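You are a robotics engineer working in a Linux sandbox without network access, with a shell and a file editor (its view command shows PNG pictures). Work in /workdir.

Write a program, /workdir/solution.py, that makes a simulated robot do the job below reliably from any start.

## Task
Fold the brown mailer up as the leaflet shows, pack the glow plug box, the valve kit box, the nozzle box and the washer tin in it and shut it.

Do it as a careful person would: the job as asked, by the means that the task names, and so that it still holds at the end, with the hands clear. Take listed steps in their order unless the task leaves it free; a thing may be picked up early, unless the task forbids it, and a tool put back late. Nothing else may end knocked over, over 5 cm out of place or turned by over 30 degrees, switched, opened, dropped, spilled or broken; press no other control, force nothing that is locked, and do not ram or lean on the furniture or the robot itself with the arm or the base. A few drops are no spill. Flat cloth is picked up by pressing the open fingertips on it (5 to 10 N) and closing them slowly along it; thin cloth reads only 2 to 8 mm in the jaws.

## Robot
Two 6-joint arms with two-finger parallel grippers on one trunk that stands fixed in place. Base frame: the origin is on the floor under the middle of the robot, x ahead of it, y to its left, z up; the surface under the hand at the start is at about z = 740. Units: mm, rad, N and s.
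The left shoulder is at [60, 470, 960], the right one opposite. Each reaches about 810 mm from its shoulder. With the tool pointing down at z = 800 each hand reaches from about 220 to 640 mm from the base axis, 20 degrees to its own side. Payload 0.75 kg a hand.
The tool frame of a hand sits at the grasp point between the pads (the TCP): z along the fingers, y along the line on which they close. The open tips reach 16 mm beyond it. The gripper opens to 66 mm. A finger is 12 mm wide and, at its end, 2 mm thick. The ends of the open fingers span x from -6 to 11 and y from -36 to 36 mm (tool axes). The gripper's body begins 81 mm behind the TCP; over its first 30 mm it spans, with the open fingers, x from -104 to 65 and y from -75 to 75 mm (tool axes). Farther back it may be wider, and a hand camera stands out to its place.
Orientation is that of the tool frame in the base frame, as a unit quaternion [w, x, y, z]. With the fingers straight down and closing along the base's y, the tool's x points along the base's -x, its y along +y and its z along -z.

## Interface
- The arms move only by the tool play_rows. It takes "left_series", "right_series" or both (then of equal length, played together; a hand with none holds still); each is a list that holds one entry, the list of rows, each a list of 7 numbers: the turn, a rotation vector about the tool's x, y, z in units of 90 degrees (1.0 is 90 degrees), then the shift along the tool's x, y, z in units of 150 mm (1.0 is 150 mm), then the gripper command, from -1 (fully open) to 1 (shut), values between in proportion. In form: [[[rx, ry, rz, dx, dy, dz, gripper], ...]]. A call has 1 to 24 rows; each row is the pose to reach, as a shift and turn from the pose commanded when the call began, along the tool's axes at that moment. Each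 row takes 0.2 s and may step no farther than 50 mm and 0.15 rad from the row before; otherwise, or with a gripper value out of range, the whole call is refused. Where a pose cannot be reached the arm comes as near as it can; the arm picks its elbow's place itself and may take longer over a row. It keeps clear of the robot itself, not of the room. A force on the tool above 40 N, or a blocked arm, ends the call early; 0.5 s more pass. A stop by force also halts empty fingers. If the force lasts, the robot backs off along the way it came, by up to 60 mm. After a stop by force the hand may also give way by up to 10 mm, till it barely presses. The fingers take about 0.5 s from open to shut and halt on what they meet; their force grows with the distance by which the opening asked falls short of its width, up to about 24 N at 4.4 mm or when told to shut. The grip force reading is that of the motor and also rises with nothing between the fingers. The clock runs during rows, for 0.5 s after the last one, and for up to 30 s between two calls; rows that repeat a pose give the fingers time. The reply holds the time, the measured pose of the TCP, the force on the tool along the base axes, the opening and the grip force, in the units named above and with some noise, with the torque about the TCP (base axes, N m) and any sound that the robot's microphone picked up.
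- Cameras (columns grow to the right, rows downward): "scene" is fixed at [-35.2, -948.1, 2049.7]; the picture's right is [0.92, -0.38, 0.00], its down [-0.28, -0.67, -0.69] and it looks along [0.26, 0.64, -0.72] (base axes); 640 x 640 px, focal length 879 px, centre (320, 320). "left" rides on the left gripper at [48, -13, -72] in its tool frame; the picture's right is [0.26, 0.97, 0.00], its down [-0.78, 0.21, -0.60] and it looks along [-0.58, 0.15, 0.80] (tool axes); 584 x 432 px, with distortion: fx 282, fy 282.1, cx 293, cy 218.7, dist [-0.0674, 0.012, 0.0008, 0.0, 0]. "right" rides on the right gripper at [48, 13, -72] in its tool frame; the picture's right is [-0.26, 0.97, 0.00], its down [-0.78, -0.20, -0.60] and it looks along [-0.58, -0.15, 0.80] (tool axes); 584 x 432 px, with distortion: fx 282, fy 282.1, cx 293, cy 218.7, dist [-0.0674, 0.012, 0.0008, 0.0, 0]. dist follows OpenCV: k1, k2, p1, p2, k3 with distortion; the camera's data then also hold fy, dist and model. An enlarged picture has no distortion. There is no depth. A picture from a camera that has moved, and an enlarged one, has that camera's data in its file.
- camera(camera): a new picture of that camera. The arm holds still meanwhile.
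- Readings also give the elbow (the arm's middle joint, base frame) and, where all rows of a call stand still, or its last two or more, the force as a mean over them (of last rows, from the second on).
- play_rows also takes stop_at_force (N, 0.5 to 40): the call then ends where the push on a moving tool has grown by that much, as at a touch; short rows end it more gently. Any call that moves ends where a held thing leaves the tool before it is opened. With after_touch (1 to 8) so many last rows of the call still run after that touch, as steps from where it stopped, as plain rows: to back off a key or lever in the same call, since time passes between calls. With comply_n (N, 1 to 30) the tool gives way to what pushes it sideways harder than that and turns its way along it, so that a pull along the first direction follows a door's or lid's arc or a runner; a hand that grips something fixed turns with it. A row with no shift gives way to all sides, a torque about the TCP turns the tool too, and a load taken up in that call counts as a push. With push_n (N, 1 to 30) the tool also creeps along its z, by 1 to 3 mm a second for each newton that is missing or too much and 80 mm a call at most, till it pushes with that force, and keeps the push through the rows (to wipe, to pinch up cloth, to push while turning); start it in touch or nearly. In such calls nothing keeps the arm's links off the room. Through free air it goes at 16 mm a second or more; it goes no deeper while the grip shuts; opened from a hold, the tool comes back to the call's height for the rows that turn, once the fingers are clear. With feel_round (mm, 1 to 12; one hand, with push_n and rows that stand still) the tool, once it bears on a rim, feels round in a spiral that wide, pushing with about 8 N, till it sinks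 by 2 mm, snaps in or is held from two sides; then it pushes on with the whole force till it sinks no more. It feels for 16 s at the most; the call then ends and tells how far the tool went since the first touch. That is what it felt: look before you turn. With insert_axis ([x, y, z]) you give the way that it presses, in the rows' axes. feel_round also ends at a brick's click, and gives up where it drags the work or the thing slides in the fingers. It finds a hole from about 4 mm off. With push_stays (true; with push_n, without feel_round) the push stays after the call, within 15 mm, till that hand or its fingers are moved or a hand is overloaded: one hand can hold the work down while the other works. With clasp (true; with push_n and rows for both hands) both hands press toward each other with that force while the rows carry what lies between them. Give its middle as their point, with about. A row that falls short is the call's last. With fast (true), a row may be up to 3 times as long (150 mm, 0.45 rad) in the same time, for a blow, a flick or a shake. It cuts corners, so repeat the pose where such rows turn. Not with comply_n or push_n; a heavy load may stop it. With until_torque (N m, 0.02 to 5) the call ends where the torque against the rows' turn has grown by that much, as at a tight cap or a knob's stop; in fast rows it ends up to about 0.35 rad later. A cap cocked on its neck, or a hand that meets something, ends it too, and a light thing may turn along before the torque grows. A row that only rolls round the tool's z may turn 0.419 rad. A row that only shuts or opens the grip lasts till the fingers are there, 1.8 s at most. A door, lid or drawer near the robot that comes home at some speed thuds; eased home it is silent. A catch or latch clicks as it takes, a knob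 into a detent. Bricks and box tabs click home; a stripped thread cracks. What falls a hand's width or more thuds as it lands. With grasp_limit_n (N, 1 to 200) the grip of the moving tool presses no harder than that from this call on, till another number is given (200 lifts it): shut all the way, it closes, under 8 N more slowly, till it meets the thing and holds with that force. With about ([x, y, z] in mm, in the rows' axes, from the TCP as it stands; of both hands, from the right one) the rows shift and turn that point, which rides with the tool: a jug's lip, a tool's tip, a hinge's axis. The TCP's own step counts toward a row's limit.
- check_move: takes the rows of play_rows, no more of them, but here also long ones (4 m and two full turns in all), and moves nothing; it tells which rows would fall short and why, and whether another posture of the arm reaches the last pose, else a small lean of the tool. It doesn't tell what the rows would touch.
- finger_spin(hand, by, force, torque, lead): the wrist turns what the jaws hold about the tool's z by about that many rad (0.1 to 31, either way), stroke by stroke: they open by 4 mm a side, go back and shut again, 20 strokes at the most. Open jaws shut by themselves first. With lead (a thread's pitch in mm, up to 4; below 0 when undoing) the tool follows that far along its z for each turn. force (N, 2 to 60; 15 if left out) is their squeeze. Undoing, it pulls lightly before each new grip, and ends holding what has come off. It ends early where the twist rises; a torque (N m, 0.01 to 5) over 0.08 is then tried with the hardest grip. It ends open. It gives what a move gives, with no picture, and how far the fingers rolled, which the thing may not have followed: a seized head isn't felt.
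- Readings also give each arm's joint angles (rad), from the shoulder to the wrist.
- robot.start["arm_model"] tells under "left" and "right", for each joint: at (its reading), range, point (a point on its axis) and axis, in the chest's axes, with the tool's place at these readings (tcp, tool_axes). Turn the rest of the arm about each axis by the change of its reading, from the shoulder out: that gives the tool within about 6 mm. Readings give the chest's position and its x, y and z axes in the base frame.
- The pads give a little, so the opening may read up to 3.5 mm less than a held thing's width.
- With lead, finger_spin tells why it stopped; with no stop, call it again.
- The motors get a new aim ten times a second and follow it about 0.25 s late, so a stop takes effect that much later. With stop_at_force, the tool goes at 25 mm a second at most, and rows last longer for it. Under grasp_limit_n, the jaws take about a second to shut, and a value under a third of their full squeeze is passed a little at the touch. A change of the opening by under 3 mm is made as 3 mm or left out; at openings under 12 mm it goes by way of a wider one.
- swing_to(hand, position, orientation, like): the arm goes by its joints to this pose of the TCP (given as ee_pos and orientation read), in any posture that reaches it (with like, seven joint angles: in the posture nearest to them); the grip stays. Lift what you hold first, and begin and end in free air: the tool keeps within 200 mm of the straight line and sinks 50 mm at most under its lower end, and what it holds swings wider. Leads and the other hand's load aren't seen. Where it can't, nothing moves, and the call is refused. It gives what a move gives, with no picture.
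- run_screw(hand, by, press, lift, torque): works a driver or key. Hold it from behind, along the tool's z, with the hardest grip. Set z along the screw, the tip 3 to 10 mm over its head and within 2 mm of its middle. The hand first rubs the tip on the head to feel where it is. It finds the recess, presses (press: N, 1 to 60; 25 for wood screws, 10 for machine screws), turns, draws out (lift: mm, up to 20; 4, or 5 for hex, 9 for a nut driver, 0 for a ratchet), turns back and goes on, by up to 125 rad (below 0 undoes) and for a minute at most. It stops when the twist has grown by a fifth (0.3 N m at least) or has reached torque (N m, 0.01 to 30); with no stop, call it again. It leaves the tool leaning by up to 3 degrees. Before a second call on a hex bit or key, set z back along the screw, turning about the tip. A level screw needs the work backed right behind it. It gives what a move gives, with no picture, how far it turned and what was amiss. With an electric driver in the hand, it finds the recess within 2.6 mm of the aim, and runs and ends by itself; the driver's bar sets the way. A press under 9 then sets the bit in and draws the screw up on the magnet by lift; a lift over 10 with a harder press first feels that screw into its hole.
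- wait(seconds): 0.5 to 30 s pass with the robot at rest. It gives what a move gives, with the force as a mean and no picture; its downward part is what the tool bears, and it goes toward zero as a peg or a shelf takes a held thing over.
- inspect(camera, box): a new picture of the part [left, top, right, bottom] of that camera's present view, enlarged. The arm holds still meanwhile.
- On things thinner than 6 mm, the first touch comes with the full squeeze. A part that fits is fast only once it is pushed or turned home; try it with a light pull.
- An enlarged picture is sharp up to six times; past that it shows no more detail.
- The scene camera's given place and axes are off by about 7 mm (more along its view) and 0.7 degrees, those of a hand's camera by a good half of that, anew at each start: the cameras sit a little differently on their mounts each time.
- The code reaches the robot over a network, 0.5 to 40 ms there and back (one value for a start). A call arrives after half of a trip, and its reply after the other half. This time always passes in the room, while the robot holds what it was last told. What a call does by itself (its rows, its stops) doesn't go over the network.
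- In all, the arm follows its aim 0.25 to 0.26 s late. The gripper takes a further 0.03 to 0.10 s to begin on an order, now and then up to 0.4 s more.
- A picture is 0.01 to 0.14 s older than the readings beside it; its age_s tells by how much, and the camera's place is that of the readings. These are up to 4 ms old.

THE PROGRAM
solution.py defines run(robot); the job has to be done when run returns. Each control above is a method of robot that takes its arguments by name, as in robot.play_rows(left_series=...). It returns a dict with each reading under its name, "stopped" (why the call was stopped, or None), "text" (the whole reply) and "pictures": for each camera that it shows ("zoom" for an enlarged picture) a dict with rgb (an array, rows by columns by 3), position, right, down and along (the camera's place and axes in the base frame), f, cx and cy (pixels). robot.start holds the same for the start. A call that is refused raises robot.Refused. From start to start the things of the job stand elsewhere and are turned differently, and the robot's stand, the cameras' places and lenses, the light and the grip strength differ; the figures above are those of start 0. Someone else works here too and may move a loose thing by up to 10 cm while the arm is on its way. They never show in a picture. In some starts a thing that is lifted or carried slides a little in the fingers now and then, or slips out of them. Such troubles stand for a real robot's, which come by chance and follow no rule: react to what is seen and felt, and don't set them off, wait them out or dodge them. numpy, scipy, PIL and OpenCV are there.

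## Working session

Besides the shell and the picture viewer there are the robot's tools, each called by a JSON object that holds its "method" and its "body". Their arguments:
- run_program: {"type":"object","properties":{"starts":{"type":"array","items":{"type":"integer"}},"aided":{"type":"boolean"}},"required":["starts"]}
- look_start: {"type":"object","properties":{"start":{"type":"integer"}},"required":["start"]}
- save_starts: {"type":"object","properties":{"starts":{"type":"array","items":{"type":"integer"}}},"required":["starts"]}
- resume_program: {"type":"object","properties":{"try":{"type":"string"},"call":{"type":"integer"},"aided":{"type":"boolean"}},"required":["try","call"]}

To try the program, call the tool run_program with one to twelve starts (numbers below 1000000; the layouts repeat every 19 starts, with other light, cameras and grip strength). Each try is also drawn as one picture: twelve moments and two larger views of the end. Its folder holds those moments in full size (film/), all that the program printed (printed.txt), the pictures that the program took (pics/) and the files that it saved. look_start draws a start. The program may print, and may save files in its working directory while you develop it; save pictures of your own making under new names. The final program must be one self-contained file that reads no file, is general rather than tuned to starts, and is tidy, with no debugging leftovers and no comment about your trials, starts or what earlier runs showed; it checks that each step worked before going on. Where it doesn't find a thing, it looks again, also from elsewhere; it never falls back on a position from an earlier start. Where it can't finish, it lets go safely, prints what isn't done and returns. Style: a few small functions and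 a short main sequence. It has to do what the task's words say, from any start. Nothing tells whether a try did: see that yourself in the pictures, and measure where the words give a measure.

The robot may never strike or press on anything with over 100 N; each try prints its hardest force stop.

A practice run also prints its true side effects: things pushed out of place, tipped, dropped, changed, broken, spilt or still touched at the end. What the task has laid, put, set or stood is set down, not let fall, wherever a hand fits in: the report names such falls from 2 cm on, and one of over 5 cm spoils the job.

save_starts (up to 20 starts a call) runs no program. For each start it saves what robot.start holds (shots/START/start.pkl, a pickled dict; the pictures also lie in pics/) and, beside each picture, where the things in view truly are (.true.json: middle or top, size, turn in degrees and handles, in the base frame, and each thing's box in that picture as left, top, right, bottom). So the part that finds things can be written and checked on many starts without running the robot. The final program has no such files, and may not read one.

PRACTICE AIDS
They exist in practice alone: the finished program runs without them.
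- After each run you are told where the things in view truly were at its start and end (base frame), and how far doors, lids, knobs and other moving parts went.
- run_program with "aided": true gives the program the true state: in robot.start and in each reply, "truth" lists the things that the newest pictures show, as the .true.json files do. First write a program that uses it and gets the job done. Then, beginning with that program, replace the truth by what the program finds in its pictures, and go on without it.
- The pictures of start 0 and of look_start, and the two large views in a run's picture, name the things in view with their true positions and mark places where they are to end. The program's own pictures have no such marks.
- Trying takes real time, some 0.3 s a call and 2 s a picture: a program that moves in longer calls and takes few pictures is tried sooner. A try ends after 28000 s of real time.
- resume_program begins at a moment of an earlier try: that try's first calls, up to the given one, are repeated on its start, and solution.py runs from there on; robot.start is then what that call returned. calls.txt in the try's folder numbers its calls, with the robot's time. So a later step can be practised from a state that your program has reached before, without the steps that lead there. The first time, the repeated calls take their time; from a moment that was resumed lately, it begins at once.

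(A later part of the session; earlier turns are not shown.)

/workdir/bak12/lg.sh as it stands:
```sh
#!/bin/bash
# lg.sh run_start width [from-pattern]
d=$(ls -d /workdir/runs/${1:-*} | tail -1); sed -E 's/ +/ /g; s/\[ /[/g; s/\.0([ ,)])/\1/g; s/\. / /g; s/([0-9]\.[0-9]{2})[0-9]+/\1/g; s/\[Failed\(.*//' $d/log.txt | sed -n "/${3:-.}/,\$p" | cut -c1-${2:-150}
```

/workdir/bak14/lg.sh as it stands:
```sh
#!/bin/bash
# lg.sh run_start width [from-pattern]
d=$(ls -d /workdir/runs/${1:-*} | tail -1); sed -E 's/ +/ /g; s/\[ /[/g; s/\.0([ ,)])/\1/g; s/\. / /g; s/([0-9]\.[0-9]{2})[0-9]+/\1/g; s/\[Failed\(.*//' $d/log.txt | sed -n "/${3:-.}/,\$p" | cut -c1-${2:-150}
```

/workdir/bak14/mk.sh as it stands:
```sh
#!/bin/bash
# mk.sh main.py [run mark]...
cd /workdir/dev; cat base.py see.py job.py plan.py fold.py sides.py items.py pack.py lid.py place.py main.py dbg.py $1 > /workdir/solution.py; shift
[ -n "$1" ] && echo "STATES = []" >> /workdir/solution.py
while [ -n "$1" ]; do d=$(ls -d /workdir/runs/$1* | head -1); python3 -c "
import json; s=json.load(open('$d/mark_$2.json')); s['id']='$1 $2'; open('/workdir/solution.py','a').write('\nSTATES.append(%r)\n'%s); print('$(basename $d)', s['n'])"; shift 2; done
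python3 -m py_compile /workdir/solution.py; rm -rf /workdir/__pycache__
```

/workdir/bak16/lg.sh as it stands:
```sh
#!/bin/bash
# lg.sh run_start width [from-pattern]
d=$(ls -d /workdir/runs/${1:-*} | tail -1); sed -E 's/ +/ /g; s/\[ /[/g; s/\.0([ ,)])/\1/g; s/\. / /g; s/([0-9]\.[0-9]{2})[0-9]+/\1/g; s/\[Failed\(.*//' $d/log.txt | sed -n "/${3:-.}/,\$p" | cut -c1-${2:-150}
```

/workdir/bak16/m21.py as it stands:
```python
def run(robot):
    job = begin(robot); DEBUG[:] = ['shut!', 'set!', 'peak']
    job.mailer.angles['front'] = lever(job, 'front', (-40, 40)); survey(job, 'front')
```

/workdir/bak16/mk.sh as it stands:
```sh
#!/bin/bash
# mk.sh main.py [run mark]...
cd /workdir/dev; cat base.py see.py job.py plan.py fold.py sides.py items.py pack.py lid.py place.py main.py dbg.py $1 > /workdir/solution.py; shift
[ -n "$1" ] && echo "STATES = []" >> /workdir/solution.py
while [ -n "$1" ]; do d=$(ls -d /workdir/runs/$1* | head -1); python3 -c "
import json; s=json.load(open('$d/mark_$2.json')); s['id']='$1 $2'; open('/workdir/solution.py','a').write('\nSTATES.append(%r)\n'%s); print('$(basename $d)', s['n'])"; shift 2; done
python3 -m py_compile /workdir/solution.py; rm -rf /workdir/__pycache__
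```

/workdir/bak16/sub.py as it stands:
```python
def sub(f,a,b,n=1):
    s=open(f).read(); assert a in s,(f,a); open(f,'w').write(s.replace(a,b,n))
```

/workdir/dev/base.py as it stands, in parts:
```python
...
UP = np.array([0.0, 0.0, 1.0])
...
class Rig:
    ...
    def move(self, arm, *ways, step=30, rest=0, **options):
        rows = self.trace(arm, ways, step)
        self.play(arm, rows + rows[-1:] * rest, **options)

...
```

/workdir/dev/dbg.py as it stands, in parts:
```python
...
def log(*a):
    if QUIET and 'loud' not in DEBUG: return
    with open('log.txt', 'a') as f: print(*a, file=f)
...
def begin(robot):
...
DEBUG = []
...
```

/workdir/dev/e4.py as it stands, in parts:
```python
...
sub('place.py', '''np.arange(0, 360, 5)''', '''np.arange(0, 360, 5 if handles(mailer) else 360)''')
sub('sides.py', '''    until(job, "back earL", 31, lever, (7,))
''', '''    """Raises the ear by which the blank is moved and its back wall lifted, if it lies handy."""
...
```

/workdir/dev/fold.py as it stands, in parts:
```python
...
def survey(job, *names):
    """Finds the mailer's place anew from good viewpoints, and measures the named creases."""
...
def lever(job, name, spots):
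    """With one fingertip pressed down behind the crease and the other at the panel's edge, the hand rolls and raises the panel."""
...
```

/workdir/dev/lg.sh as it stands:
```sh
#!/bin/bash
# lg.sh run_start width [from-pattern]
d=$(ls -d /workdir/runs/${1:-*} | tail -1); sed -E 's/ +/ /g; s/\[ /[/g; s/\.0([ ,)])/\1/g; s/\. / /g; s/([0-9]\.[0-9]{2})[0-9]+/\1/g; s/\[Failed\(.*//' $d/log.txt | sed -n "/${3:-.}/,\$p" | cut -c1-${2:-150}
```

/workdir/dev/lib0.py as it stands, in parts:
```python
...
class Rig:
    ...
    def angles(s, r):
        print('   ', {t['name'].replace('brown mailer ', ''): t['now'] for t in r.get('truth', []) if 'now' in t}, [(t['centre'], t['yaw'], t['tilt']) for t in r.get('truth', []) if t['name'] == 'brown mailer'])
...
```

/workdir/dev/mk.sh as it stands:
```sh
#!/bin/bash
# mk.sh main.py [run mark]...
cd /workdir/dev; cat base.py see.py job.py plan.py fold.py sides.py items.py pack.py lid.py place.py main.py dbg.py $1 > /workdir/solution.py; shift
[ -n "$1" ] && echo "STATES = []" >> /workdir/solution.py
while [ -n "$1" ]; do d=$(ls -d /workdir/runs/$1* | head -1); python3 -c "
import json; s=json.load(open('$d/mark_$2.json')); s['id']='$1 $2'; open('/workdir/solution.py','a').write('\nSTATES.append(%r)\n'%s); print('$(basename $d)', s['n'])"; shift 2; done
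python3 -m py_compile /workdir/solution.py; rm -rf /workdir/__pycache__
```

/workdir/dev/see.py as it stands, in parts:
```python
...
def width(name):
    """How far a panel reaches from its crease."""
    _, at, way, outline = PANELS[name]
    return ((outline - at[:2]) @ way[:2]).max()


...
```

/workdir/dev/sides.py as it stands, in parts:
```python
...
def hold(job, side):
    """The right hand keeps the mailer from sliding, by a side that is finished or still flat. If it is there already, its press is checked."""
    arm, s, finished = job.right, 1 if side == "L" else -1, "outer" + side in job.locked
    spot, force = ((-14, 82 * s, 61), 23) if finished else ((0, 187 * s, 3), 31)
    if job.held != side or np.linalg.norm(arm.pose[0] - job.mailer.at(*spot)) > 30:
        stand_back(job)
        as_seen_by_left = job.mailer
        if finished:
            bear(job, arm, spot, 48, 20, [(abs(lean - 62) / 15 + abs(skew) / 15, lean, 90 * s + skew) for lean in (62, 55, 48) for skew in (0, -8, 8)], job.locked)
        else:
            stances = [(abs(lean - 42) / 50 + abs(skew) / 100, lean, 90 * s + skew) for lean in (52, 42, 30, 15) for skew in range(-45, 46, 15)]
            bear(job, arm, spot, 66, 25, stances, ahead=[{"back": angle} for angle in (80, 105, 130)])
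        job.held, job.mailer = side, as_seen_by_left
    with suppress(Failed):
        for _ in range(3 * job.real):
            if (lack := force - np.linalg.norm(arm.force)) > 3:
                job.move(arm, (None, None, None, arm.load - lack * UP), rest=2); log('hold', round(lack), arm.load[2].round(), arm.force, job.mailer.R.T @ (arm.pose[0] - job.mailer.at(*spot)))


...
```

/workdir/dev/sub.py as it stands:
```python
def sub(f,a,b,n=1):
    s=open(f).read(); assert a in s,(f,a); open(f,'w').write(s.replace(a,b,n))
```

```bash
cd /workdir/dev; cat m21.py; python3 - <<'E'
from sub import sub
sub('sides.py', "job.move(arm, (None, None, None, arm.load - lack * UP), rest=2);", "job.move(arm, (None, None, None, (arm.load - lack * UP).clip(-55)), rest=2);")
E
grep -h '^hold' /workdir/runs/104*/log.txt | awk '{print $3}' | sort -n | uniq -c | head -8; ./lg.sh 104_start88 170 'mark s4' | head -40
```

```text
def run(robot):
    job = begin(robot); DEBUG[:] = ['shut', 'set', 'peak', 'lever']
    name, spots = ('back earL', (7,)) if ID.endswith('s0') else ('front', (-40, 40)); log(width(name))
    for k in range(1): job.mailer.angles[name] = lever(job, name, spots); survey(job, name)
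      1 -39.0
      1 -38.0
      5 -37.0
      4 -36.0
      2 -35.0
      6 -34.0
      3 -33.0
      1 -32.0
== mark s4 170 339.1
here [347.7 279.1 740 ] -19 2.48 [0.9 0.8 1.8] 
@170
go [0 0.] 0 15
@173
go [0 0.] 0 26
way [408 258 740.] -39 -20 0.0
there 0.9 2.48 [0.7 0.7 1.1 4.8] 
way [420 288 740.] -34 -15 0.0
there 0.9 2.48 [0.7 0.7 0.8 4.5] 
way [432 240 740.] -49 -30 0.0
there 0.9 2.48 [1 1 1.2 7.4] 
way [384 282 740.] -29 -10 0.0
there 0.9 2.48 [0.8 0.7 1 3.2] 
choose 1.16 [44, -4, -90, 0, 0]
@176
go [0 0.] 1.3 12
look 0.97 30 [-0.7 -0.2 -0.1] -0.2
landed -0.6 [-1.5 1 12.7]
edge 62.4 0.2 [4 1 19.3]
 #183 LWT=3 LIW=3
 #184 LWT=8 LIW=9
 TXT 185 385 ['stopped in row 3 (left hand): the force on the tool passed its limit at 40 N (the readings are from after the stop); the commanded pose is now the measured
 #185 LWT=0 LIW=0
FAILED the left hand was stopped in row 3 (left hand): the force on the tool passed its limit at 40 N (the readings are from after the stop); the commanded pose is now th
@187
go [0 0.] 0 12
@189
go [0 0.] 0 15
look 0.8 228 [1.3 -0.1 0.3] 0.1
gauge front 80 0.5 83.7
gauge back 38 4 39.3
gauge lid 1 1.3 0.1
gauge back earL 43 0.8 44.4
@191
go [0 0.] 0 14
look 0.78 212 [0.5 1.3 0.4] -0.2
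gauge back 39 4 39.3
@193
go [0 0.] 0 12
```

```bash
cd /workdir/dev; python3 - <<'E'
from sub import sub
sub('sides.py', ".clip(-55))", ".clip(-48))")
E
cat > m21.py <<'E'
def run(robot):
    job = begin(robot); DEBUG[:] = ['shut', 'set', 'peak', 'roll']
    name, spots = ('back earL', (7,)) if ID.endswith('s0') else ('innerL', (0, -4, 4)); log(width(name))
    for k in range(1): job.mailer.angles[name] = lever(job, name, spots); survey(job, name)
E
./mk.sh m21.py 104_start88 176
```

```text
104_start88 176
```

{"method": "resume_program", "body": {"try": "104_start88", "call": 176, "aided": true}}

```text
start 88: the program ran to its end; ended at 385 s after 19 calls; force stops 1, the hardest at 53 N; side effects: none; picture: runs/105_start88/film.png
truly, at the start (base frame, mm): brown mailer middle [481.0, 341.0, 741.0], turned -149.0 degrees; glow plug box middle [539.0, -47.0, 762.0], turned -95.0 degrees; brown mailer inside top [483.0, 338.0, 743.0], turned -149.0 degrees; valve kit box middle [480.0, -9.0, 761.0], turned -95.0 degrees; nozzle box middle [366.0, 15.0, 762.0], turned -101.0 degrees; washer tin middle [404.0, -71.0, 761.0], turned -98.0 degrees; spares board middle [448.0, -35.0, 746.0], turned -98.0 degrees; brown mailer right inner wall middle [320.0, 246.0, 741.0], turned to 0.0 degrees (shut 90.0, open 0.0); brown mailer right wall top middle [348.0, 262.0, 741.0], turned to 0.0 degrees (shut 90.0, open 0.0); brown mailer right outer wall middle [376.0, 279.0, 741.0], turned to -0.0 degrees (shut 90.0, open 0.0); brown mailer right back ear middle [425.0, 213.0, 741.0], turned to 0.0 degrees (shut 90.0, open 0.0); brown mailer right front ear middle [342.0, 354.0, 741.0], turned to -0.0 degrees (shut 90.0, open 0.0); blue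 cloth middle [381.0, -291.0, 758.0], its own corners [[501.0, -259.0, 751.0], [458.0, -338.0, 741.0], [285.0, -276.0, 741.0], [387.0, -200.0, 748.0]], 26% lying open; brown mailer right lid wing middle [476.0, 147.0, 741.0], turned to 0.0 degrees (shut 90.0, open 0.0); brown mailer back wall middle [523.0, 270.0, 741.0], turned to -0.0 degrees (shut 90.0, open 0.0); brown mailer front wall middle [439.0, 412.0, 741.0], turned to 0.0 degrees (shut 90.0, open 0.0)
truly, at the end (base frame, mm): brown mailer middle [349.0, 280.0, 742.0], turned -109.0 degrees; glow plug box middle [539.0, -47.0, 762.0], turned -95.0 degrees; brown mailer inside top [353.0, 279.0, 743.0], turned -109.0 degrees; valve kit box middle [480.0, -9.0, 761.0], turned -95.0 degrees; nozzle box middle [366.0, 15.0, 762.0], turned -101.0 degrees; washer tin middle [404.0, -71.0, 761.0], turned -98.0 degrees; brown mailer right lid wing middle [448.0, 137.0, 812.0], turned to 0.5 degrees (shut 90.0, open 0.0); brown mailer lid middle [481.0, 235.0, 812.0], turned to 0.1 degrees (shut 90.0, open 0.0); brown mailer tuck flap middle [538.0, 216.0, 861.0], turned to 0.0 degrees (shut 90.0, open 0.0); brown mailer right back ear middle [384.0, 148.0, 759.0], turned to 1.0 degrees (shut 90.0, open 0.0); brown mailer back wall middle [421.0, 255.0, 760.0], turned to 39.4 degrees (shut 90.0, open 0.0); brown mailer right front ear middle [256.0, 191.0, 769.0], turned to -5.3 degrees (shut 90.0, open 0.0); brown mailer front wall middle [295.0, 298.0, 770.0], turned to 83.7 degrees (shut 90.0, open 0.0); brown mailer right outer wall middle [310.0, 164.0, 742.0], turned to 0.0 degrees (shut 90.0, open 0.0); brown mailer right wall top middle [299.0, 133.0, 742.0], turned to -0.3 degrees (shut 90.0, open 0.0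); brown mailer left lid wing middle [514.0, 333.0, 812.0], turned to 0.3 degrees (shut 90.0, open 0.0)
truly, parts that move: brown mailer right inner wall turns from 90 (shut) to 0 (open) degrees: 0 at the start, 0 to 0.6 on the way, 0.3 at the end; brown mailer right wall top turns from 90 (shut) to 0 (open) degrees: 0 at the start, -0.4 to 0.6 on the way, -0.3 at the end; brown mailer right outer wall turns from 90 (shut) to 0 (open) degrees: -0 at the start, -0.7 to 0.5 on the way, 0 at the end; brown mailer right back ear turns from 90 (shut) to 0 (open) degrees: 0 at the start, 0 to 1.1 on the way, 1 at the end; brown mailer right front ear turns from 90 (shut) to 0 (open) degrees: -0 at the start, -16.9 to 1.1 on the way, -5.3 at the end; brown mailer right lid wing turns from 90 (shut) to 0 (open) degrees: 0 at the start, 0 to 0.5 on the way, 0.5 at the end; brown mailer back wall turns from 90 (shut) to 0 (open) degrees: -0 at the start, -0.2 to 39.7 on the way, 39.4 at the end; brown mailer front wall turns from 90 (shut) to 0 (open) degrees: 0 at the start, 0 to 144 on the way, 83.7 at the end
```

```bash
cd /workdir/dev; ./lg.sh 105 230; cat ../runs/105*/printed.txt | tail -5 | cut -c1-300; tail -8 ../runs/105*/calls.txt | cut -c1-200
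```

```text
188 372.2 s play_rows
189 373.3 s play_rows
190 375.0 s play_rows
191 376.7 s play_rows
192 380.6 s play_rows
193 380.6 s camera
194 384.8 s play_rows
195 384.8 s camerals: cannot access '/workdir/runs/105': No such file or directory
sed: can't read /log.txt: No such file or directory
```

```bash
cd /workdir/dev; ./lg.sh '105*' 230
```

```text
state 104_start88 176
 #177 LFE=-5 FW=84 LBE=44 x=348 y=281 z=742 yaw=-19 nox=366 noy=15 noz=762 vax=480 vay=-9 vaz=761 glx=539 gly=-47 glz=762 wax=404 way=-71 waz=761
58.5
choose 1.16 [44, -4, -90, 0, 0]
@178
go [0 0.] 1.3 12
 #179 BW=40
look 0.97 32 [-0.7 -0.1 0 ] -0.2
landed -1.1 [1.2 0.8 11.7]
set 365.9 tips [4.6 218.2 0.5] [4.3 152.5 3.3] err [0.4 -1 0.2] F [-4.8 -2.7 21.5] pred [-14.9 -6.4 33.4] op 65.7 0.0
shut 366.8 tips [4.5 216 0.6] [4.4 153.7 3.2] err [0.4 -0.1 0.1] F [1.4 1.8 19.6] pred [2.8 2.4 26.5] op 62.4 9.4
edge 62.4 0.3 [1.9 1.2 19.6]
 #185 LWT=3 LIW=3
roll 367.8 tips [4.8 215.8 6.8] [4.8 153.6 3.4] err [0.8 -0.2 0.2] F [6.7 2 13.9] pred [15.3 5.5 18.7] op 62.3 8.4
 #186 LWT=8 LIW=9
roll 369.4 tips [4.4 213.3 17.7] [4.8 153.2 3.7] err [0.5 -0.8 0.2] F [1.5 1 14.6] pred [15.1 3.8 17.9] op 61.7 9.7
 #187 LWT=13 LIW=14
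roll 370.5 tips [4.5 209.6 27.5] [5.2 154.2 4 ] err [0.8 -0.3 -0 ] F [1.1 0.5 23.8] pred [5 1.7 34.1] op 60.2 8.0
 #188 LWT=5 LIW=34
roll 372.2 tips [4.4 203.3 35.7] [5.4 155 4 ] err [0.8 -0.3 -0.8] F [-4.9 0.4 21.7] pred [-14.7 2.5 35.2] op 57.8 9.0
 #189 LWT=3 LIW=46
roll 373.3 tips [4.5 196.2 43 ] [5.4 154.7 4.2] err [0.8 -0.5 -1.3] F [-5.6 1.8 23.7] pred [-14.1 3.7 35.8] op 56.8 6.9
rolled 56.8 26 [-4.7 3.6 23.7]
 #190 LWT=1 LIW=19
peak 375 tips [4.5 214.7 28.7] [4.7 153.9 3.8] err [0.5 0.4 0.9] F [1.6 0.6 -1.5] pred [7.3 -1.1 -4.3] op 65.7 0.1
@191
go [0 0.] 0 13
look 0.77 213 [1.8 0.3 -0.2] 0.3
gauge innerL 17 3.1 18.7
@193
go [0 0.] 0 14
 #194 RFE=-5
look 0.84 150 [-0.5 0.9 0.2] 0.1
gauge innerL 15 1.4 18.7
```

```bash
cd /workdir/dev; ./mk.sh m20.py; mkdir -p ../bak17; cp *.py ../bak17/; tail -7 ../solution.py
```

```text
    return -arm.load - np.linalg.solve(J, tau)[:3]
def run(robot):
    job = begin(robot)
    try: finish(job, globals().get('FIRST', 0))
    except RuntimeError as e:
        if 'overtime' not in str(e): raise
    cam(job, 'scene'); zoom(job, job.mailer.p, 500)
```

{"method": "run_program", "body": {"starts": [90,91,95,96,97,99,100,102,103,105,107,108], "aided": true}}

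```text
start 90: the program ran to its end; ended at 1831 s after 754 calls; force stops 0; side effects: none; picture: runs/106_start90/film.png
truly, at the start (base frame, mm): brown mailer middle [388.0, 127.0, 741.0], turned -76.0 degrees; glow plug box middle [536.0, -216.0, 762.0], turned -86.0 degrees; brown mailer inside top [392.0, 128.0, 743.0], turned -76.0 degrees; valve kit box middle [471.0, -187.0, 761.0], turned -86.0 degrees; nozzle box middle [355.0, -182.0, 762.0], turned -92.0 degrees; washer tin middle [407.0, -261.0, 761.0], turned -89.0 degrees; brown mailer front wall middle [308.0, 107.0, 741.0], turned to 0.0 degrees (shut 90.0, open 0.0); brown mailer right front ear middle [337.0, -3.0, 741.0], turned to -0.0 degrees (shut 90.0, open 0.0); brown mailer right outer wall middle [418.0, 9.0, 741.0], turned to -0.0 degrees (shut 90.0, open 0.0); spares board middle [444.0, -218.0, 746.0], turned -89.0 degrees; brown mailer right wall top middle [426.0, -23.0, 741.0], turned to 0.0 degrees (shut 90.0, open 0.0); brown mailer right inner wall middle [434.0, -53.0, 741.0], turned to 0.0 degrees (shut 90.0, open 0.0); brown mailer back wall middle [469.0, 148.0, 741.0], turned to -0.0 degrees (shut 90.0, open 0.0); brown mailer right back ear middle [495.0, 37.0, 741.0], turned to 0.0 degrees (shut 90.0, open 0.0); brown mailer left front ear middle [281.0, 217.0, 741.0], turned to -0.0 degrees (shut 90.0, open 0.0); blue cloth middle [403.0, -434.0, 758.0], its own corners [[519.0, -391.0, 751.0], [483.0, -473.0, 741.0], [305.0, -427.0, 741.0], [401.0, -343.0, 748.0]], 26% lying open
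truly, at the end (base frame, mm): brown mailer middle [369.0, 184.0, 741.0], turned 105.0 degrees; orange t-shirt middle [350.0, 513.0, 783.0], its own corners (two of the hem, then the upper outer ends) [[232.0, 502.0, 749.0], [387.0, 533.0, 745.0], [263.0, 389.0, 756.0], [265.0, 586.0, 749.0]], the middle of its top edge [485.0, 454.0, 746.0], 14% lying open; brown mailer right wall top middle [345.0, 271.0, 800.0], turned to 83.7 degrees (shut 90.0, open 0.0); blue cloth middle [403.0, -434.0, 758.0], its own corners [[519.0, -391.0, 751.0], [483.0, -473.0, 741.0], [305.0, -427.0, 741.0], [401.0, -343.0, 748.0]], 26% lying open; laundry tray middle [358.0, 506.0, 762.0], turned -84.0 degrees; brown mailer right outer wall middle [344.0, 274.0, 771.0], turned to 89.6 degrees (shut 90.0, open 0.0); brown mailer right inner wall middle [346.0, 267.0, 772.0], turned to 95.6 degrees (shut 90.0, open 0.0); brown mailer right lid wing middle [347.0, 261.0, 776.0], turned to 94.9 degrees (shut 90.0, open 0.0); brown mailer lid middle [369.0, 184.0, 797.0], turned to 91.2 degrees (shut 90.0, open 0.0); brown mailer back wall middle [317.0, 170.0, 771.0], turned to 91.3 degrees (shut 90.0, open 0.0); brown mailer front wall middle [421.0, 198.0, 770.0], turned to 89.1 degrees (shut 90.0, open 0.0); spares board middle [444.0, -218.0, 746.0], turned -89.0 degrees; brown mailer left wall top middle [393.0, 97.0, 799.0], turned to 93.8 degrees (shut 90.0, open 0.0); brown mailer left inner wall middle [392.0, 100.0, 771.0], turned to 85.5 degrees (shut 90.0, open 0.0); brown mailer left outer wall middle [393.0, 94.0, 771.0], turned to 89.5 degrees (shut 90.0, open 0.0)
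truly, parts that move: brown mailer front wall turns from 90 (shut) to 0 (open) degrees: 0 at the start, 0 to 136.7 on the way, 89.1 at the end; brown mailer right front ear turns from 90 (shut) to 0 (open) degrees: -0 at the start, -2.7 to 165.6 on the way, 89.5 at the end; brown mailer right outer wall turns from 90 (shut) to 0 (open) degrees: -0 at the start, -1.9 to 90.6 on the way, 89.6 at the end; brown mailer right wall top turns from 90 (shut) to 0 (open) degrees: 0 at the start, -0.8 to 97.5 on the way, 83.7 at the end; brown mailer right inner wall turns from 90 (shut) to 0 (open) degrees: 0 at the start, -0.1 to 98.7 on the way, 95.6 at the end; brown mailer back wall turns from 90 (shut) to 0 (open) degrees: -0 at the start, -0.2 to 139.2 on the way, 91.3 at the end; brown mailer right back ear turns from 90 (shut) to 0 (open) degrees: 0 at the start, -6.7 to 161.9 on the way, 89.5 at the end; brown mailer left front ear turns from 90 (shut) to 0 (open) degrees: -0 at the start, -2.7 to 155.5 on the way, 89.5 at the end

start 91: the program ran to its end; ended at 1330 s after 521 calls; force stops 2, the hardest at 40 N; side effects: none; picture: runs/106_start91/film.png
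truly, at the start (base frame, mm): brown mailer middle [375.0, 359.0, 741.0], turned -67.0 degrees; glow plug box middle [571.0, 43.0, 762.0], turned -77.0 degrees; brown mailer inside top [379.0, 360.0, 743.0], turned -67.0 degrees; valve kit box middle [502.0, 61.0, 761.0], turned -77.0 degrees; nozzle box middle [387.0, 49.0, 762.0], turned -83.0 degrees; washer tin middle [450.0, -21.0, 761.0], turned -80.0 degrees; brown mailer front wall middle [299.0, 326.0, 741.0], turned to 0.0 degrees (shut 90.0, open 0.0); brown mailer right outer wall middle [424.0, 246.0, 741.0], turned to -0.0 degrees (shut 90.0, open 0.0); brown mailer back wall middle [451.0, 392.0, 741.0], turned to -0.0 degrees (shut 90.0, open 0.0); brown mailer right front ear middle [345.0, 222.0, 741.0], turned to -0.0 degrees (shut 90.0, open 0.0); brown mailer right wall top middle [437.0, 216.0, 741.0], turned to 0.0 degrees (shut 90.0, open 0.0); brown mailer right back ear middle [495.0, 287.0, 741.0], turned to 0.0 degrees (shut 90.0, open 0.0); brown mailer left outer wall middle [326.0, 471.0, 741.0], turned to -0.0 degrees (shut 90.0, open 0.0); brown mailer left front ear middle [255.0, 430.0, 741.0], turned to -0.0 degrees (shut 90.0, open 0.0); brown mailer right inner wall middle [449.0, 187.0, 741.0], turned to 0.0 degrees (shut 90.0, open 0.0); brown mailer left back ear middle [405.0, 495.0, 741.0], turned to 0.0 degrees (shut 90.0, open 0.0)
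truly, at the end (base frame, mm): brown mailer middle [368.0, 226.0, 741.0], turned 59.0 degrees; glow plug box middle [570.0, 39.0, 762.0], turned -75.0 degrees; brown mailer inside top [365.0, 228.0, 743.0], turned 59.0 degrees; valve kit box middle [501.0, 54.0, 761.0], turned -75.0 degrees; nozzle box middle [386.0, 37.0, 762.0], turned -81.0 degrees; washer tin middle [452.0, -30.0, 761.0], turned -78.0 degrees; brown mailer tuck flap middle [335.0, 246.0, 928.0], turned to 0.4 degrees (shut 90.0, open 0.0); brown mailer right lid wing middle [379.0, 340.0, 852.0], turned to -1.2 degrees (shut 90.0, open 0.0); brown mailer lid middle [326.0, 252.0, 851.0], turned to 10.1 degrees (shut 90.0, open 0.0); brown mailer right back ear middle [379.0, 352.0, 769.0], turned to -0.9 degrees (shut 90.0, open 0.0); brown mailer back wall middle [321.0, 255.0, 771.0], turned to 87.7 degrees (shut 90.0, open 0.0); brown mailer left lid wing middle [302.0, 170.0, 849.0], turned to 88.7 degrees (shut 90.0, open 0.0); brown mailer right outer wall middle [431.0, 332.0, 742.0], turned to 0.6 degrees (shut 90.0, open 0.0); brown mailer right wall top middle [448.0, 359.0, 742.0], turned to -0.1 degrees (shut 90.0, open 0.0); brown mailer right inner wall middle [464.0, 387.0, 743.0], turned to 0.2 degrees (shut 90.0, open 0.0); brown mailer right front ear middle [478.0, 293.0, 769.0], turned to -12.5 degrees (shut 90.0, open 0.0)
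truly, parts that move: brown mailer front wall turns from 90 (shut) to 0 (open) degrees: 0 at the start, 0 to 148.2 on the way, 87.6 at the end; brown mailer right outer wall turns from 90 (shut) to 0 (open) degrees: -0 at the start, -1.8 to 2.8 on the way, 0.6 at the end; brown mailer back wall turns from 90 (shut) to 0 (open) degrees: -0 at the start, -0 to 141 on the way, 87.7 at the end; brown mailer right front ear turns from 90 (shut) to 0 (open) degrees: -0 at the start, -27.8 to -0 on the way, -12.5 at the end; brown mailer right wall top turns from 90 (shut) to 0 (open) degrees: 0 at the start, -0.3 to 0.6 on the way, -0.1 at the end; brown mailer right back ear turns from 90 (shut) to 0 (open) degrees: 0 at the start, -10.1 to 0.2 on the way, -0.9 at the end; brown mailer left outer wall turns from 90 (shut) to 0 (open) degrees: -0 at the start, -0.1 to 90.6 on the way, 89.5 at the end; brown mailer left front ear turns from 90 (shut) to 0 (open) degrees: -0 at the start, -27.8 to 159.9 on the way, 89.4 at the end
Not done: fold the right side, fold the right wing, find the things, pack the things, shut the lid. The reason: there is no place where the hands can do it.

start 95: the program ran to its end; ended at 999 s after 408 calls; force stops 1, the hardest at 40 N; side effects: mailer right inner is still touched; mailer left inner is still touched; picture: runs/106_start95/film.png
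truly, at the start (base frame, mm): brown mailer middle [368.0, 226.0, 741.0], turned -86.0 degrees; glow plug box middle [544.0, -130.0, 762.0], turned -83.0 degrees; brown mailer inside top [372.0, 227.0, 743.0], turned -86.0 degrees; valve kit box middle [478.0, -105.0, 761.0], turned -83.0 degrees; nozzle box middle [362.0, -106.0, 762.0], turned -89.0 degrees; washer tin middle [418.0, -182.0, 761.0], turned -86.0 degrees; brown mailer back wall middle [451.0, 232.0, 741.0], turned to -0.0 degrees (shut 90.0, open 0.0); brown mailer left back ear middle [442.0, 345.0, 741.0], turned to 0.0 degrees (shut 90.0, open 0.0); brown mailer left outer wall middle [360.0, 349.0, 741.0], turned to -0.0 degrees (shut 90.0, open 0.0); brown mailer lid middle [532.0, 237.0, 741.0], turned to -0.0 degrees (shut 90.0, open 0.0); brown mailer front wall middle [285.0, 221.0, 741.0], turned to 0.0 degrees (shut 90.0, open 0.0); brown mailer right back ear middle [456.0, 118.0, 741.0], turned to 0.0 degrees (shut 90.0, open 0.0); brown mailer left wall top middle [357.0, 381.0, 741.0], turned to 0.0 degrees (shut 90.0, open 0.0); brown mailer right outer wall middle [376.0, 104.0, 741.0], turned to -0.0 degrees (shut 90.0, open 0.0); brown mailer left lid wing middle [526.0, 340.0, 741.0], turned to 0.0 degrees (shut 90.0, open 0.0); brown mailer left front ear middle [279.0, 335.0, 741.0], turned to -0.0 degrees (shut 90.0, open 0.0)
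truly, at the end (base frame, mm): brown mailer middle [466.0, 202.0, 742.0], turned -109.0 degrees; glow plug box middle [544.0, -130.0, 762.0], turned -83.0 degrees; brown mailer inside top [470.0, 200.0, 743.0], turned -109.0 degrees; valve kit box middle [478.0, -105.0, 761.0], turned -83.0 degrees; nozzle box middle [362.0, -106.0, 762.0], turned -89.0 degrees; washer tin middle [418.0, -182.0, 761.0], turned -86.0 degrees; brown mailer right inner wall middle [405.0, 25.0, 741.0], turned to 0.2 degrees (shut 90.0, open 0.0); brown mailer left inner wall middle [503.0, 309.0, 792.0], turned to 69.9 degrees (shut 90.0, open 0.0); brown mailer left wall top middle [512.0, 334.0, 779.0], turned to 54.9 degrees (shut 90.0, open 0.0); brown mailer right wall top middle [416.0, 55.0, 741.0], turned to -0.2 degrees (shut 90.0, open 0.0); brown mailer left outer wall middle [504.0, 312.0, 759.0], turned to 35.8 degrees (shut 90.0, open 0.0); brown mailer left front ear middle [456.0, 295.0, 775.0], turned to 101.2 degrees (shut 90.0, open 0.0); brown mailer right outer wall middle [426.0, 86.0, 742.0], turned to -0.0 degrees (shut 90.0, open 0.0); brown mailer left back ear middle [534.0, 269.0, 776.0], turned to 99.9 degrees (shut 90.0, open 0.0); brown mailer right back ear middle [490.0, 73.0, 767.0], turned to -1.3 degrees (shut 90.0, open 0.0); brown mailer right front ear middle [370.0, 115.0, 768.0], turned to -0.7 degrees (shut 90.0, open 0.0)
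truly, parts that move: brown mailer back wall turns from 90 (shut) to 0 (open) degrees: -0 at the start, -0 to 141 on the way, 69.8 at the end; brown mailer left back ear turns from 90 (shut) to 0 (open) degrees: 0 at the start, -12.9 to 172 on the way, 99.9 at the end; brown mailer left outer wall turns from 90 (shut) to 0 (open) degrees: -0 at the start, -12 to 82.6 on the way, 35.8 at the end; brown mailer lid turns from 90 (shut) to 0 (open) degrees: -0 at the start, -1.6 to 2.5 on the way, -1.3 at the end; brown mailer front wall turns from 90 (shut) to 0 (open) degrees: 0 at the start, 0 to 140 on the way, 71.8 at the end; brown mailer right back ear turns from 90 (shut) to 0 (open) degrees: 0 at the start, -10.1 to 0.9 on the way, -1.3 at the end; brown mailer left wall top turns from 90 (shut) to 0 (open) degrees: 0 at the start, 0 to 111.3 on the way, 54.9 at the end; brown mailer right outer wall turns from 90 (shut) to 0 (open) degrees: -0 at the start, -0.4 to 2.5 on the way, -0 at the end

start 96: the program ran to its end; ended at 1472 s after 655 calls; force stops 0; side effects: none; picture: runs/106_start96/film.png
truly, at the start (base frame, mm): brown mailer middle [397.0, 155.0, 741.0], turned -64.0 degrees; glow plug box middle [515.0, -230.0, 762.0], turned -93.0 degrees; brown mailer inside top [400.0, 157.0, 743.0], turned -64.0 degrees; valve kit box middle [454.0, -193.0, 761.0], turned -93.0 degrees; nozzle box middle [340.0, -173.0, 762.0], turned -99.0 degrees; washer tin middle [381.0, -258.0, 761.0], turned -96.0 degrees; brown mailer front wall middle [322.0, 119.0, 741.0], turned to 0.0 degrees (shut 90.0, open 0.0); brown mailer right front ear middle [374.0, 17.0, 741.0], turned to -0.0 degrees (shut 90.0, open 0.0); brown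 mailer right outer wall middle [451.0, 46.0, 741.0], turned to -0.0 degrees (shut 90.0, open 0.0); brown mailer left front ear middle [273.0, 221.0, 741.0], turned to -0.0 degrees (shut 90.0, open 0.0); brown mailer right wall top middle [465.0, 17.0, 741.0], turned to 0.0 degrees (shut 90.0, open 0.0); spares board middle [423.0, -220.0, 746.0], turned -96.0 degrees; brown mailer back wall middle [471.0, 192.0, 741.0], turned to -0.0 degrees (shut 90.0, open 0.0); brown mailer right inner wall middle [480.0, -12.0, 741.0], turned to 0.0 degrees (shut 90.0, open 0.0); brown mailer left outer wall middle [342.0, 265.0, 741.0], turned to -0.0 degrees (shut 90.0, open 0.0); brown mailer right back ear middle [520.0, 90.0, 741.0], turned to 0.0 degrees (shut 90.0, open 0.0)
truly, at the end (base frame, mm): brown mailer middle [374.0, 97.0, 741.0], turned 74.0 degrees; glow plug box middle [515.0, -230.0, 762.0], turned -93.0 degrees; brown mailer inside top [370.0, 98.0, 743.0], turned 74.0 degrees; valve kit box middle [454.0, -193.0, 761.0], turned -93.0 degrees; nozzle box middle [340.0, -173.0, 762.0], turned -99.0 degrees; washer tin middle [381.0, -258.0, 761.0], turned -96.0 degrees; blue cloth middle [363.0, -409.0, 758.0], its own corners [[484.0, -383.0, 751.0], [438.0, -460.0, 741.0], [268.0, -389.0, 741.0], [374.0, -319.0, 748.0]], 26% lying open; brown mailer right lid wing middle [350.0, 212.0, 853.0], turned to 0.1 degrees (shut 90.0, open 0.0); orange t-shirt middle [440.0, 536.0, 783.0], its own corners (two of the hem, then the upper outer ends) [[321.0, 541.0, 749.0], [479.0, 550.0, 745.0], [336.0, 424.0, 756.0], [366.0, 620.0, 749.0]], the middle of its top edge [565.0, 459.0, 746.0], 14% lying open; laundry tray middle [446.0, 528.0, 762.0], turned -92.0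 degrees; brown mailer right inner wall middle [418.0, 250.0, 776.0], turned to 3.2 degrees (shut 90.0, open 0.0); brown mailer right back ear middle [354.0, 222.0, 769.0], turned to 0.9 degrees (shut 90.0, open 0.0); brown mailer right wall top middle [416.0, 243.0, 745.0], turned to 75.5 degrees (shut 90.0, open 0.0); brown mailer lid middle [321.0, 113.0, 852.0], turned to 0.5 degrees (shut 90.0, open 0.0); brown mailer right outer wall middle [408.0, 215.0, 742.0], turned to 0.0 degrees (shut 90.0, open 0.0); spares board middle [423.0, -220.0, 746.0], turned -96.0 degrees
truly, parts that move: brown mailer front wall turns from 90 (shut) to 0 (open) degrees: 0 at the start, 0 to 138.5 on the way, 89.1 at the end; brown mailer right front ear turns from 90 (shut) to 0 (open) degrees: -0 at the start, -5.3 to 164.3 on the way, 93.6 at the end; brown mailer right outer wall turns from 90 (shut) to 0 (open) degrees: -0 at the start, -1.4 to 2.8 on the way, 0 at the end; brown mailer left front ear turns from 90 (shut) to 0 (open) degrees: -0 at the start, -5.3 to 152.5 on the way, 89.5 at the end; brown mailer right wall top turns from 90 (shut) to 0 (open) degrees: 0 at the start, -0.5 to 131 on the way, 75.5 at the end; brown mailer back wall turns from 90 (shut) to 0 (open) degrees: -0 at the start, -0.1 to 141.3 on the way, 89.2 at the end; brown mailer right inner wall turns from 90 (shut) to 0 (open) degrees: 0 at the start, -13.1 to 61.6 on the way, 3.2 at the end; brown mailer left outer wall turns from 90 (shut) to 0 (open) degrees: -0 at the start, -10.3 to 91.2 on the way, 89.5 at the end
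Not done: fold the right side, fold the right wing, find the things, pack the things, shut the lid. The reason: the mailer is not where it was.

start 97: the program ran to its end; ended at 1587 s after 657 calls; force stops 0; side effects: none; picture: runs/106_start97/film.png
truly, at the start (base frame, mm): brown mailer middle [438.0, 228.0, 741.0], turned -67.0 degrees; glow plug box middle [564.0, -96.0, 762.0], turned -81.0 degrees; brown mailer inside top [441.0, 229.0, 743.0], turned -67.0 degrees; valve kit box middle [497.0, -73.0, 761.0], turned -81.0 degrees; nozzle box middle [381.0, -78.0, 762.0], turned -87.0 degrees; washer tin middle [440.0, -152.0, 761.0], turned -84.0 degrees; brown mailer front wall middle [361.0, 195.0, 741.0], turned to 0.0 degrees (shut 90.0, open 0.0); brown mailer left front ear middle [318.0, 301.0, 741.0], turned to -0.0 degrees (shut 90.0, open 0.0); brown mailer right front ear middle [406.0, 91.0, 741.0], turned to -0.0 degrees (shut 90.0, open 0.0); brown mailer left outer wall middle [390.0, 340.0, 741.0], turned to -0.0 degrees (shut 90.0, open 0.0); brown mailer left wall top middle [378.0, 370.0, 741.0], turned to 0.0 degrees (shut 90.0, open 0.0); brown mailer right outer wall middle [485.0, 115.0, 741.0], turned to -0.0 degrees (shut 90.0, open 0.0); brown mailer back wall middle [514.0, 260.0, 741.0], turned to -0.0 degrees (shut 90.0, open 0.0); brown mailer left inner wall middle [365.0, 400.0, 741.0], turned to 0.0 degrees (shut 90.0, open 0.0); brown mailer left back ear middle [469.0, 364.0, 741.0], turned to 0.0 degrees (shut 90.0, open 0.0); brown mailer right wall top middle [498.0, 85.0, 741.0], turned to 0.0 degrees (shut 90.0, open 0.0)
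truly, at the end (base frame, mm): brown mailer right wall top middle [349.0, 305.0, 800.0], turned to 81.6 degrees (shut 90.0, open 0.0); brown mailer right outer wall middle [348.0, 309.0, 771.0], turned to 89.6 degrees (shut 90.0, open 0.0); brown mailer right lid wing middle [350.0, 296.0, 776.0], turned to 94.3 degrees (shut 90.0, open 0.0); brown mailer right inner wall middle [350.0, 302.0, 772.0], turned to 97.6 degrees (shut 90.0, open 0.0); orange t-shirt middle [391.0, 601.0, 783.0], its own corners (two of the hem, then the upper outer ends) [[273.0, 591.0, 749.0], [428.0, 621.0, 745.0], [303.0, 477.0, 756.0], [307.0, 675.0, 749.0]], the middle of its top edge [525.0, 541.0, 746.0], 14% lying open; blue cloth middle [436.0, -346.0, 758.0], its own corners [[553.0, -305.0, 751.0], [516.0, -386.0, 741.0], [338.0, -338.0, 741.0], [435.0, -255.0, 748.0]], 26% lying open; laundry tray middle [399.0, 594.0, 762.0], turned -85.0 degrees; brown mailer lid middle [368.0, 217.0, 797.0], turned to 91.2 degrees (shut 90.0, open 0.0); brown mailer back wall middle [317.0, 206.0, 771.0], turned to 91.3 degrees (shut 90.0, open 0.0); brown mailer front wall middle [422.0, 229.0, 770.0], turned to 89.1 degrees (shut 90.0, open 0.0); brown mailer tuck flap middle [419.0, 229.0, 769.0], turned to 88.3 degrees (shut 90.0, open 0.0); brown mailer left wall top middle [388.0, 129.0, 799.0], turned to 94.9 degrees (shut 90.0, open 0.0); brown mailer left inner wall middle [387.0, 133.0, 770.0], turned to 84.4 degrees (shut 90.0, open 0.0); brown mailer left outer wall middle [389.0, 126.0, 771.0], turned to 89.5 degrees (shut 90.0, open 0.0)
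truly, parts that move: brown mailer front wall turns from 90 (shut) to 0 (open) degrees: 0 at the start, 0 to 139.5 on the way, 89.1 at the end; brown mailer left front ear turns from 90 (shut) to 0 (open) degrees: -0 at the start, -6.7 to 155.9 on the way, 89.5 at the end; brown mailer right front ear turns from 90 (shut) to 0 (open) degrees: -0 at the start, -6.7 to 158.5 on the way, 89.5 at the end; brown mailer left outer wall turns from 90 (shut) to 0 (open) degrees: -0 at the start, -2.4 to 90.5 on the way, 89.5 at the end; brown mailer left wall top turns from 90 (shut) to 0 (open) degrees: 0 at the start, 0 to 95 on the way, 94.9 at the end; brown mailer right outer wall turns from 90 (shut) to 0 (open) degrees: -0 at the start, -0.5 to 90.5 on the way, 89.6 at the end; brown mailer back wall turns from 90 (shut) to 0 (open) degrees: -0 at the start, -0.1 to 140.8 on the way, 91.3 at the end; brown mailer left inner wall turns from 90 (shut) to 0 (open) degrees: 0 at the start, 0 to 100.9 on the way, 84.4 at the end

start 99: the program ran to its end; ended at 1322 s after 577 calls; force stops 0; side effects: none; picture: runs/106_start99/film.png
truly, at the start (base frame, mm): brown mailer middle [379.0, 329.0, 741.0], turned -66.0 degrees; glow plug box middle [573.0, -12.0, 762.0], turned -74.0 degrees; brown mailer inside top [382.0, 330.0, 743.0], turned -66.0 degrees; valve kit box middle [504.0, 3.0, 761.0], turned -74.0 degrees; nozzle box middle [389.0, -14.0, 762.0], turned -80.0 degrees; washer tin middle [455.0, -81.0, 761.0], turned -77.0 degrees; brown mailer front wall middle [303.0, 295.0, 741.0], turned to 0.0 degrees (shut 90.0, open 0.0); brown mailer back wall middle [455.0, 362.0, 741.0], turned to -0.0 degrees (shut 90.0, open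 0.0); brown mailer left outer wall middle [329.0, 441.0, 741.0], turned to -0.0 degrees (shut 90.0, open 0.0); brown mailer left front ear middle [258.0, 400.0, 741.0], turned to -0.0 degrees (shut 90.0, open 0.0); brown mailer right outer wall middle [428.0, 217.0, 741.0], turned to -0.0 degrees (shut 90.0, open 0.0); brown mailer left back ear middle [408.0, 466.0, 741.0], turned to 0.0 degrees (shut 90.0, open 0.0); brown mailer right front ear middle [350.0, 192.0, 741.0], turned to -0.0 degrees (shut 90.0, open 0.0); brown mailer left wall top middle [316.0, 470.0, 741.0], turned to 0.0 degrees (shut 90.0, open 0.0); brown mailer right back ear middle [499.0, 258.0, 741.0], turned to 0.0 degrees (shut 90.0, open 0.0); brown mailer right wall top middle [441.0, 187.0, 741.0], turned to 0.0 degrees (shut 90.0, open 0.0)
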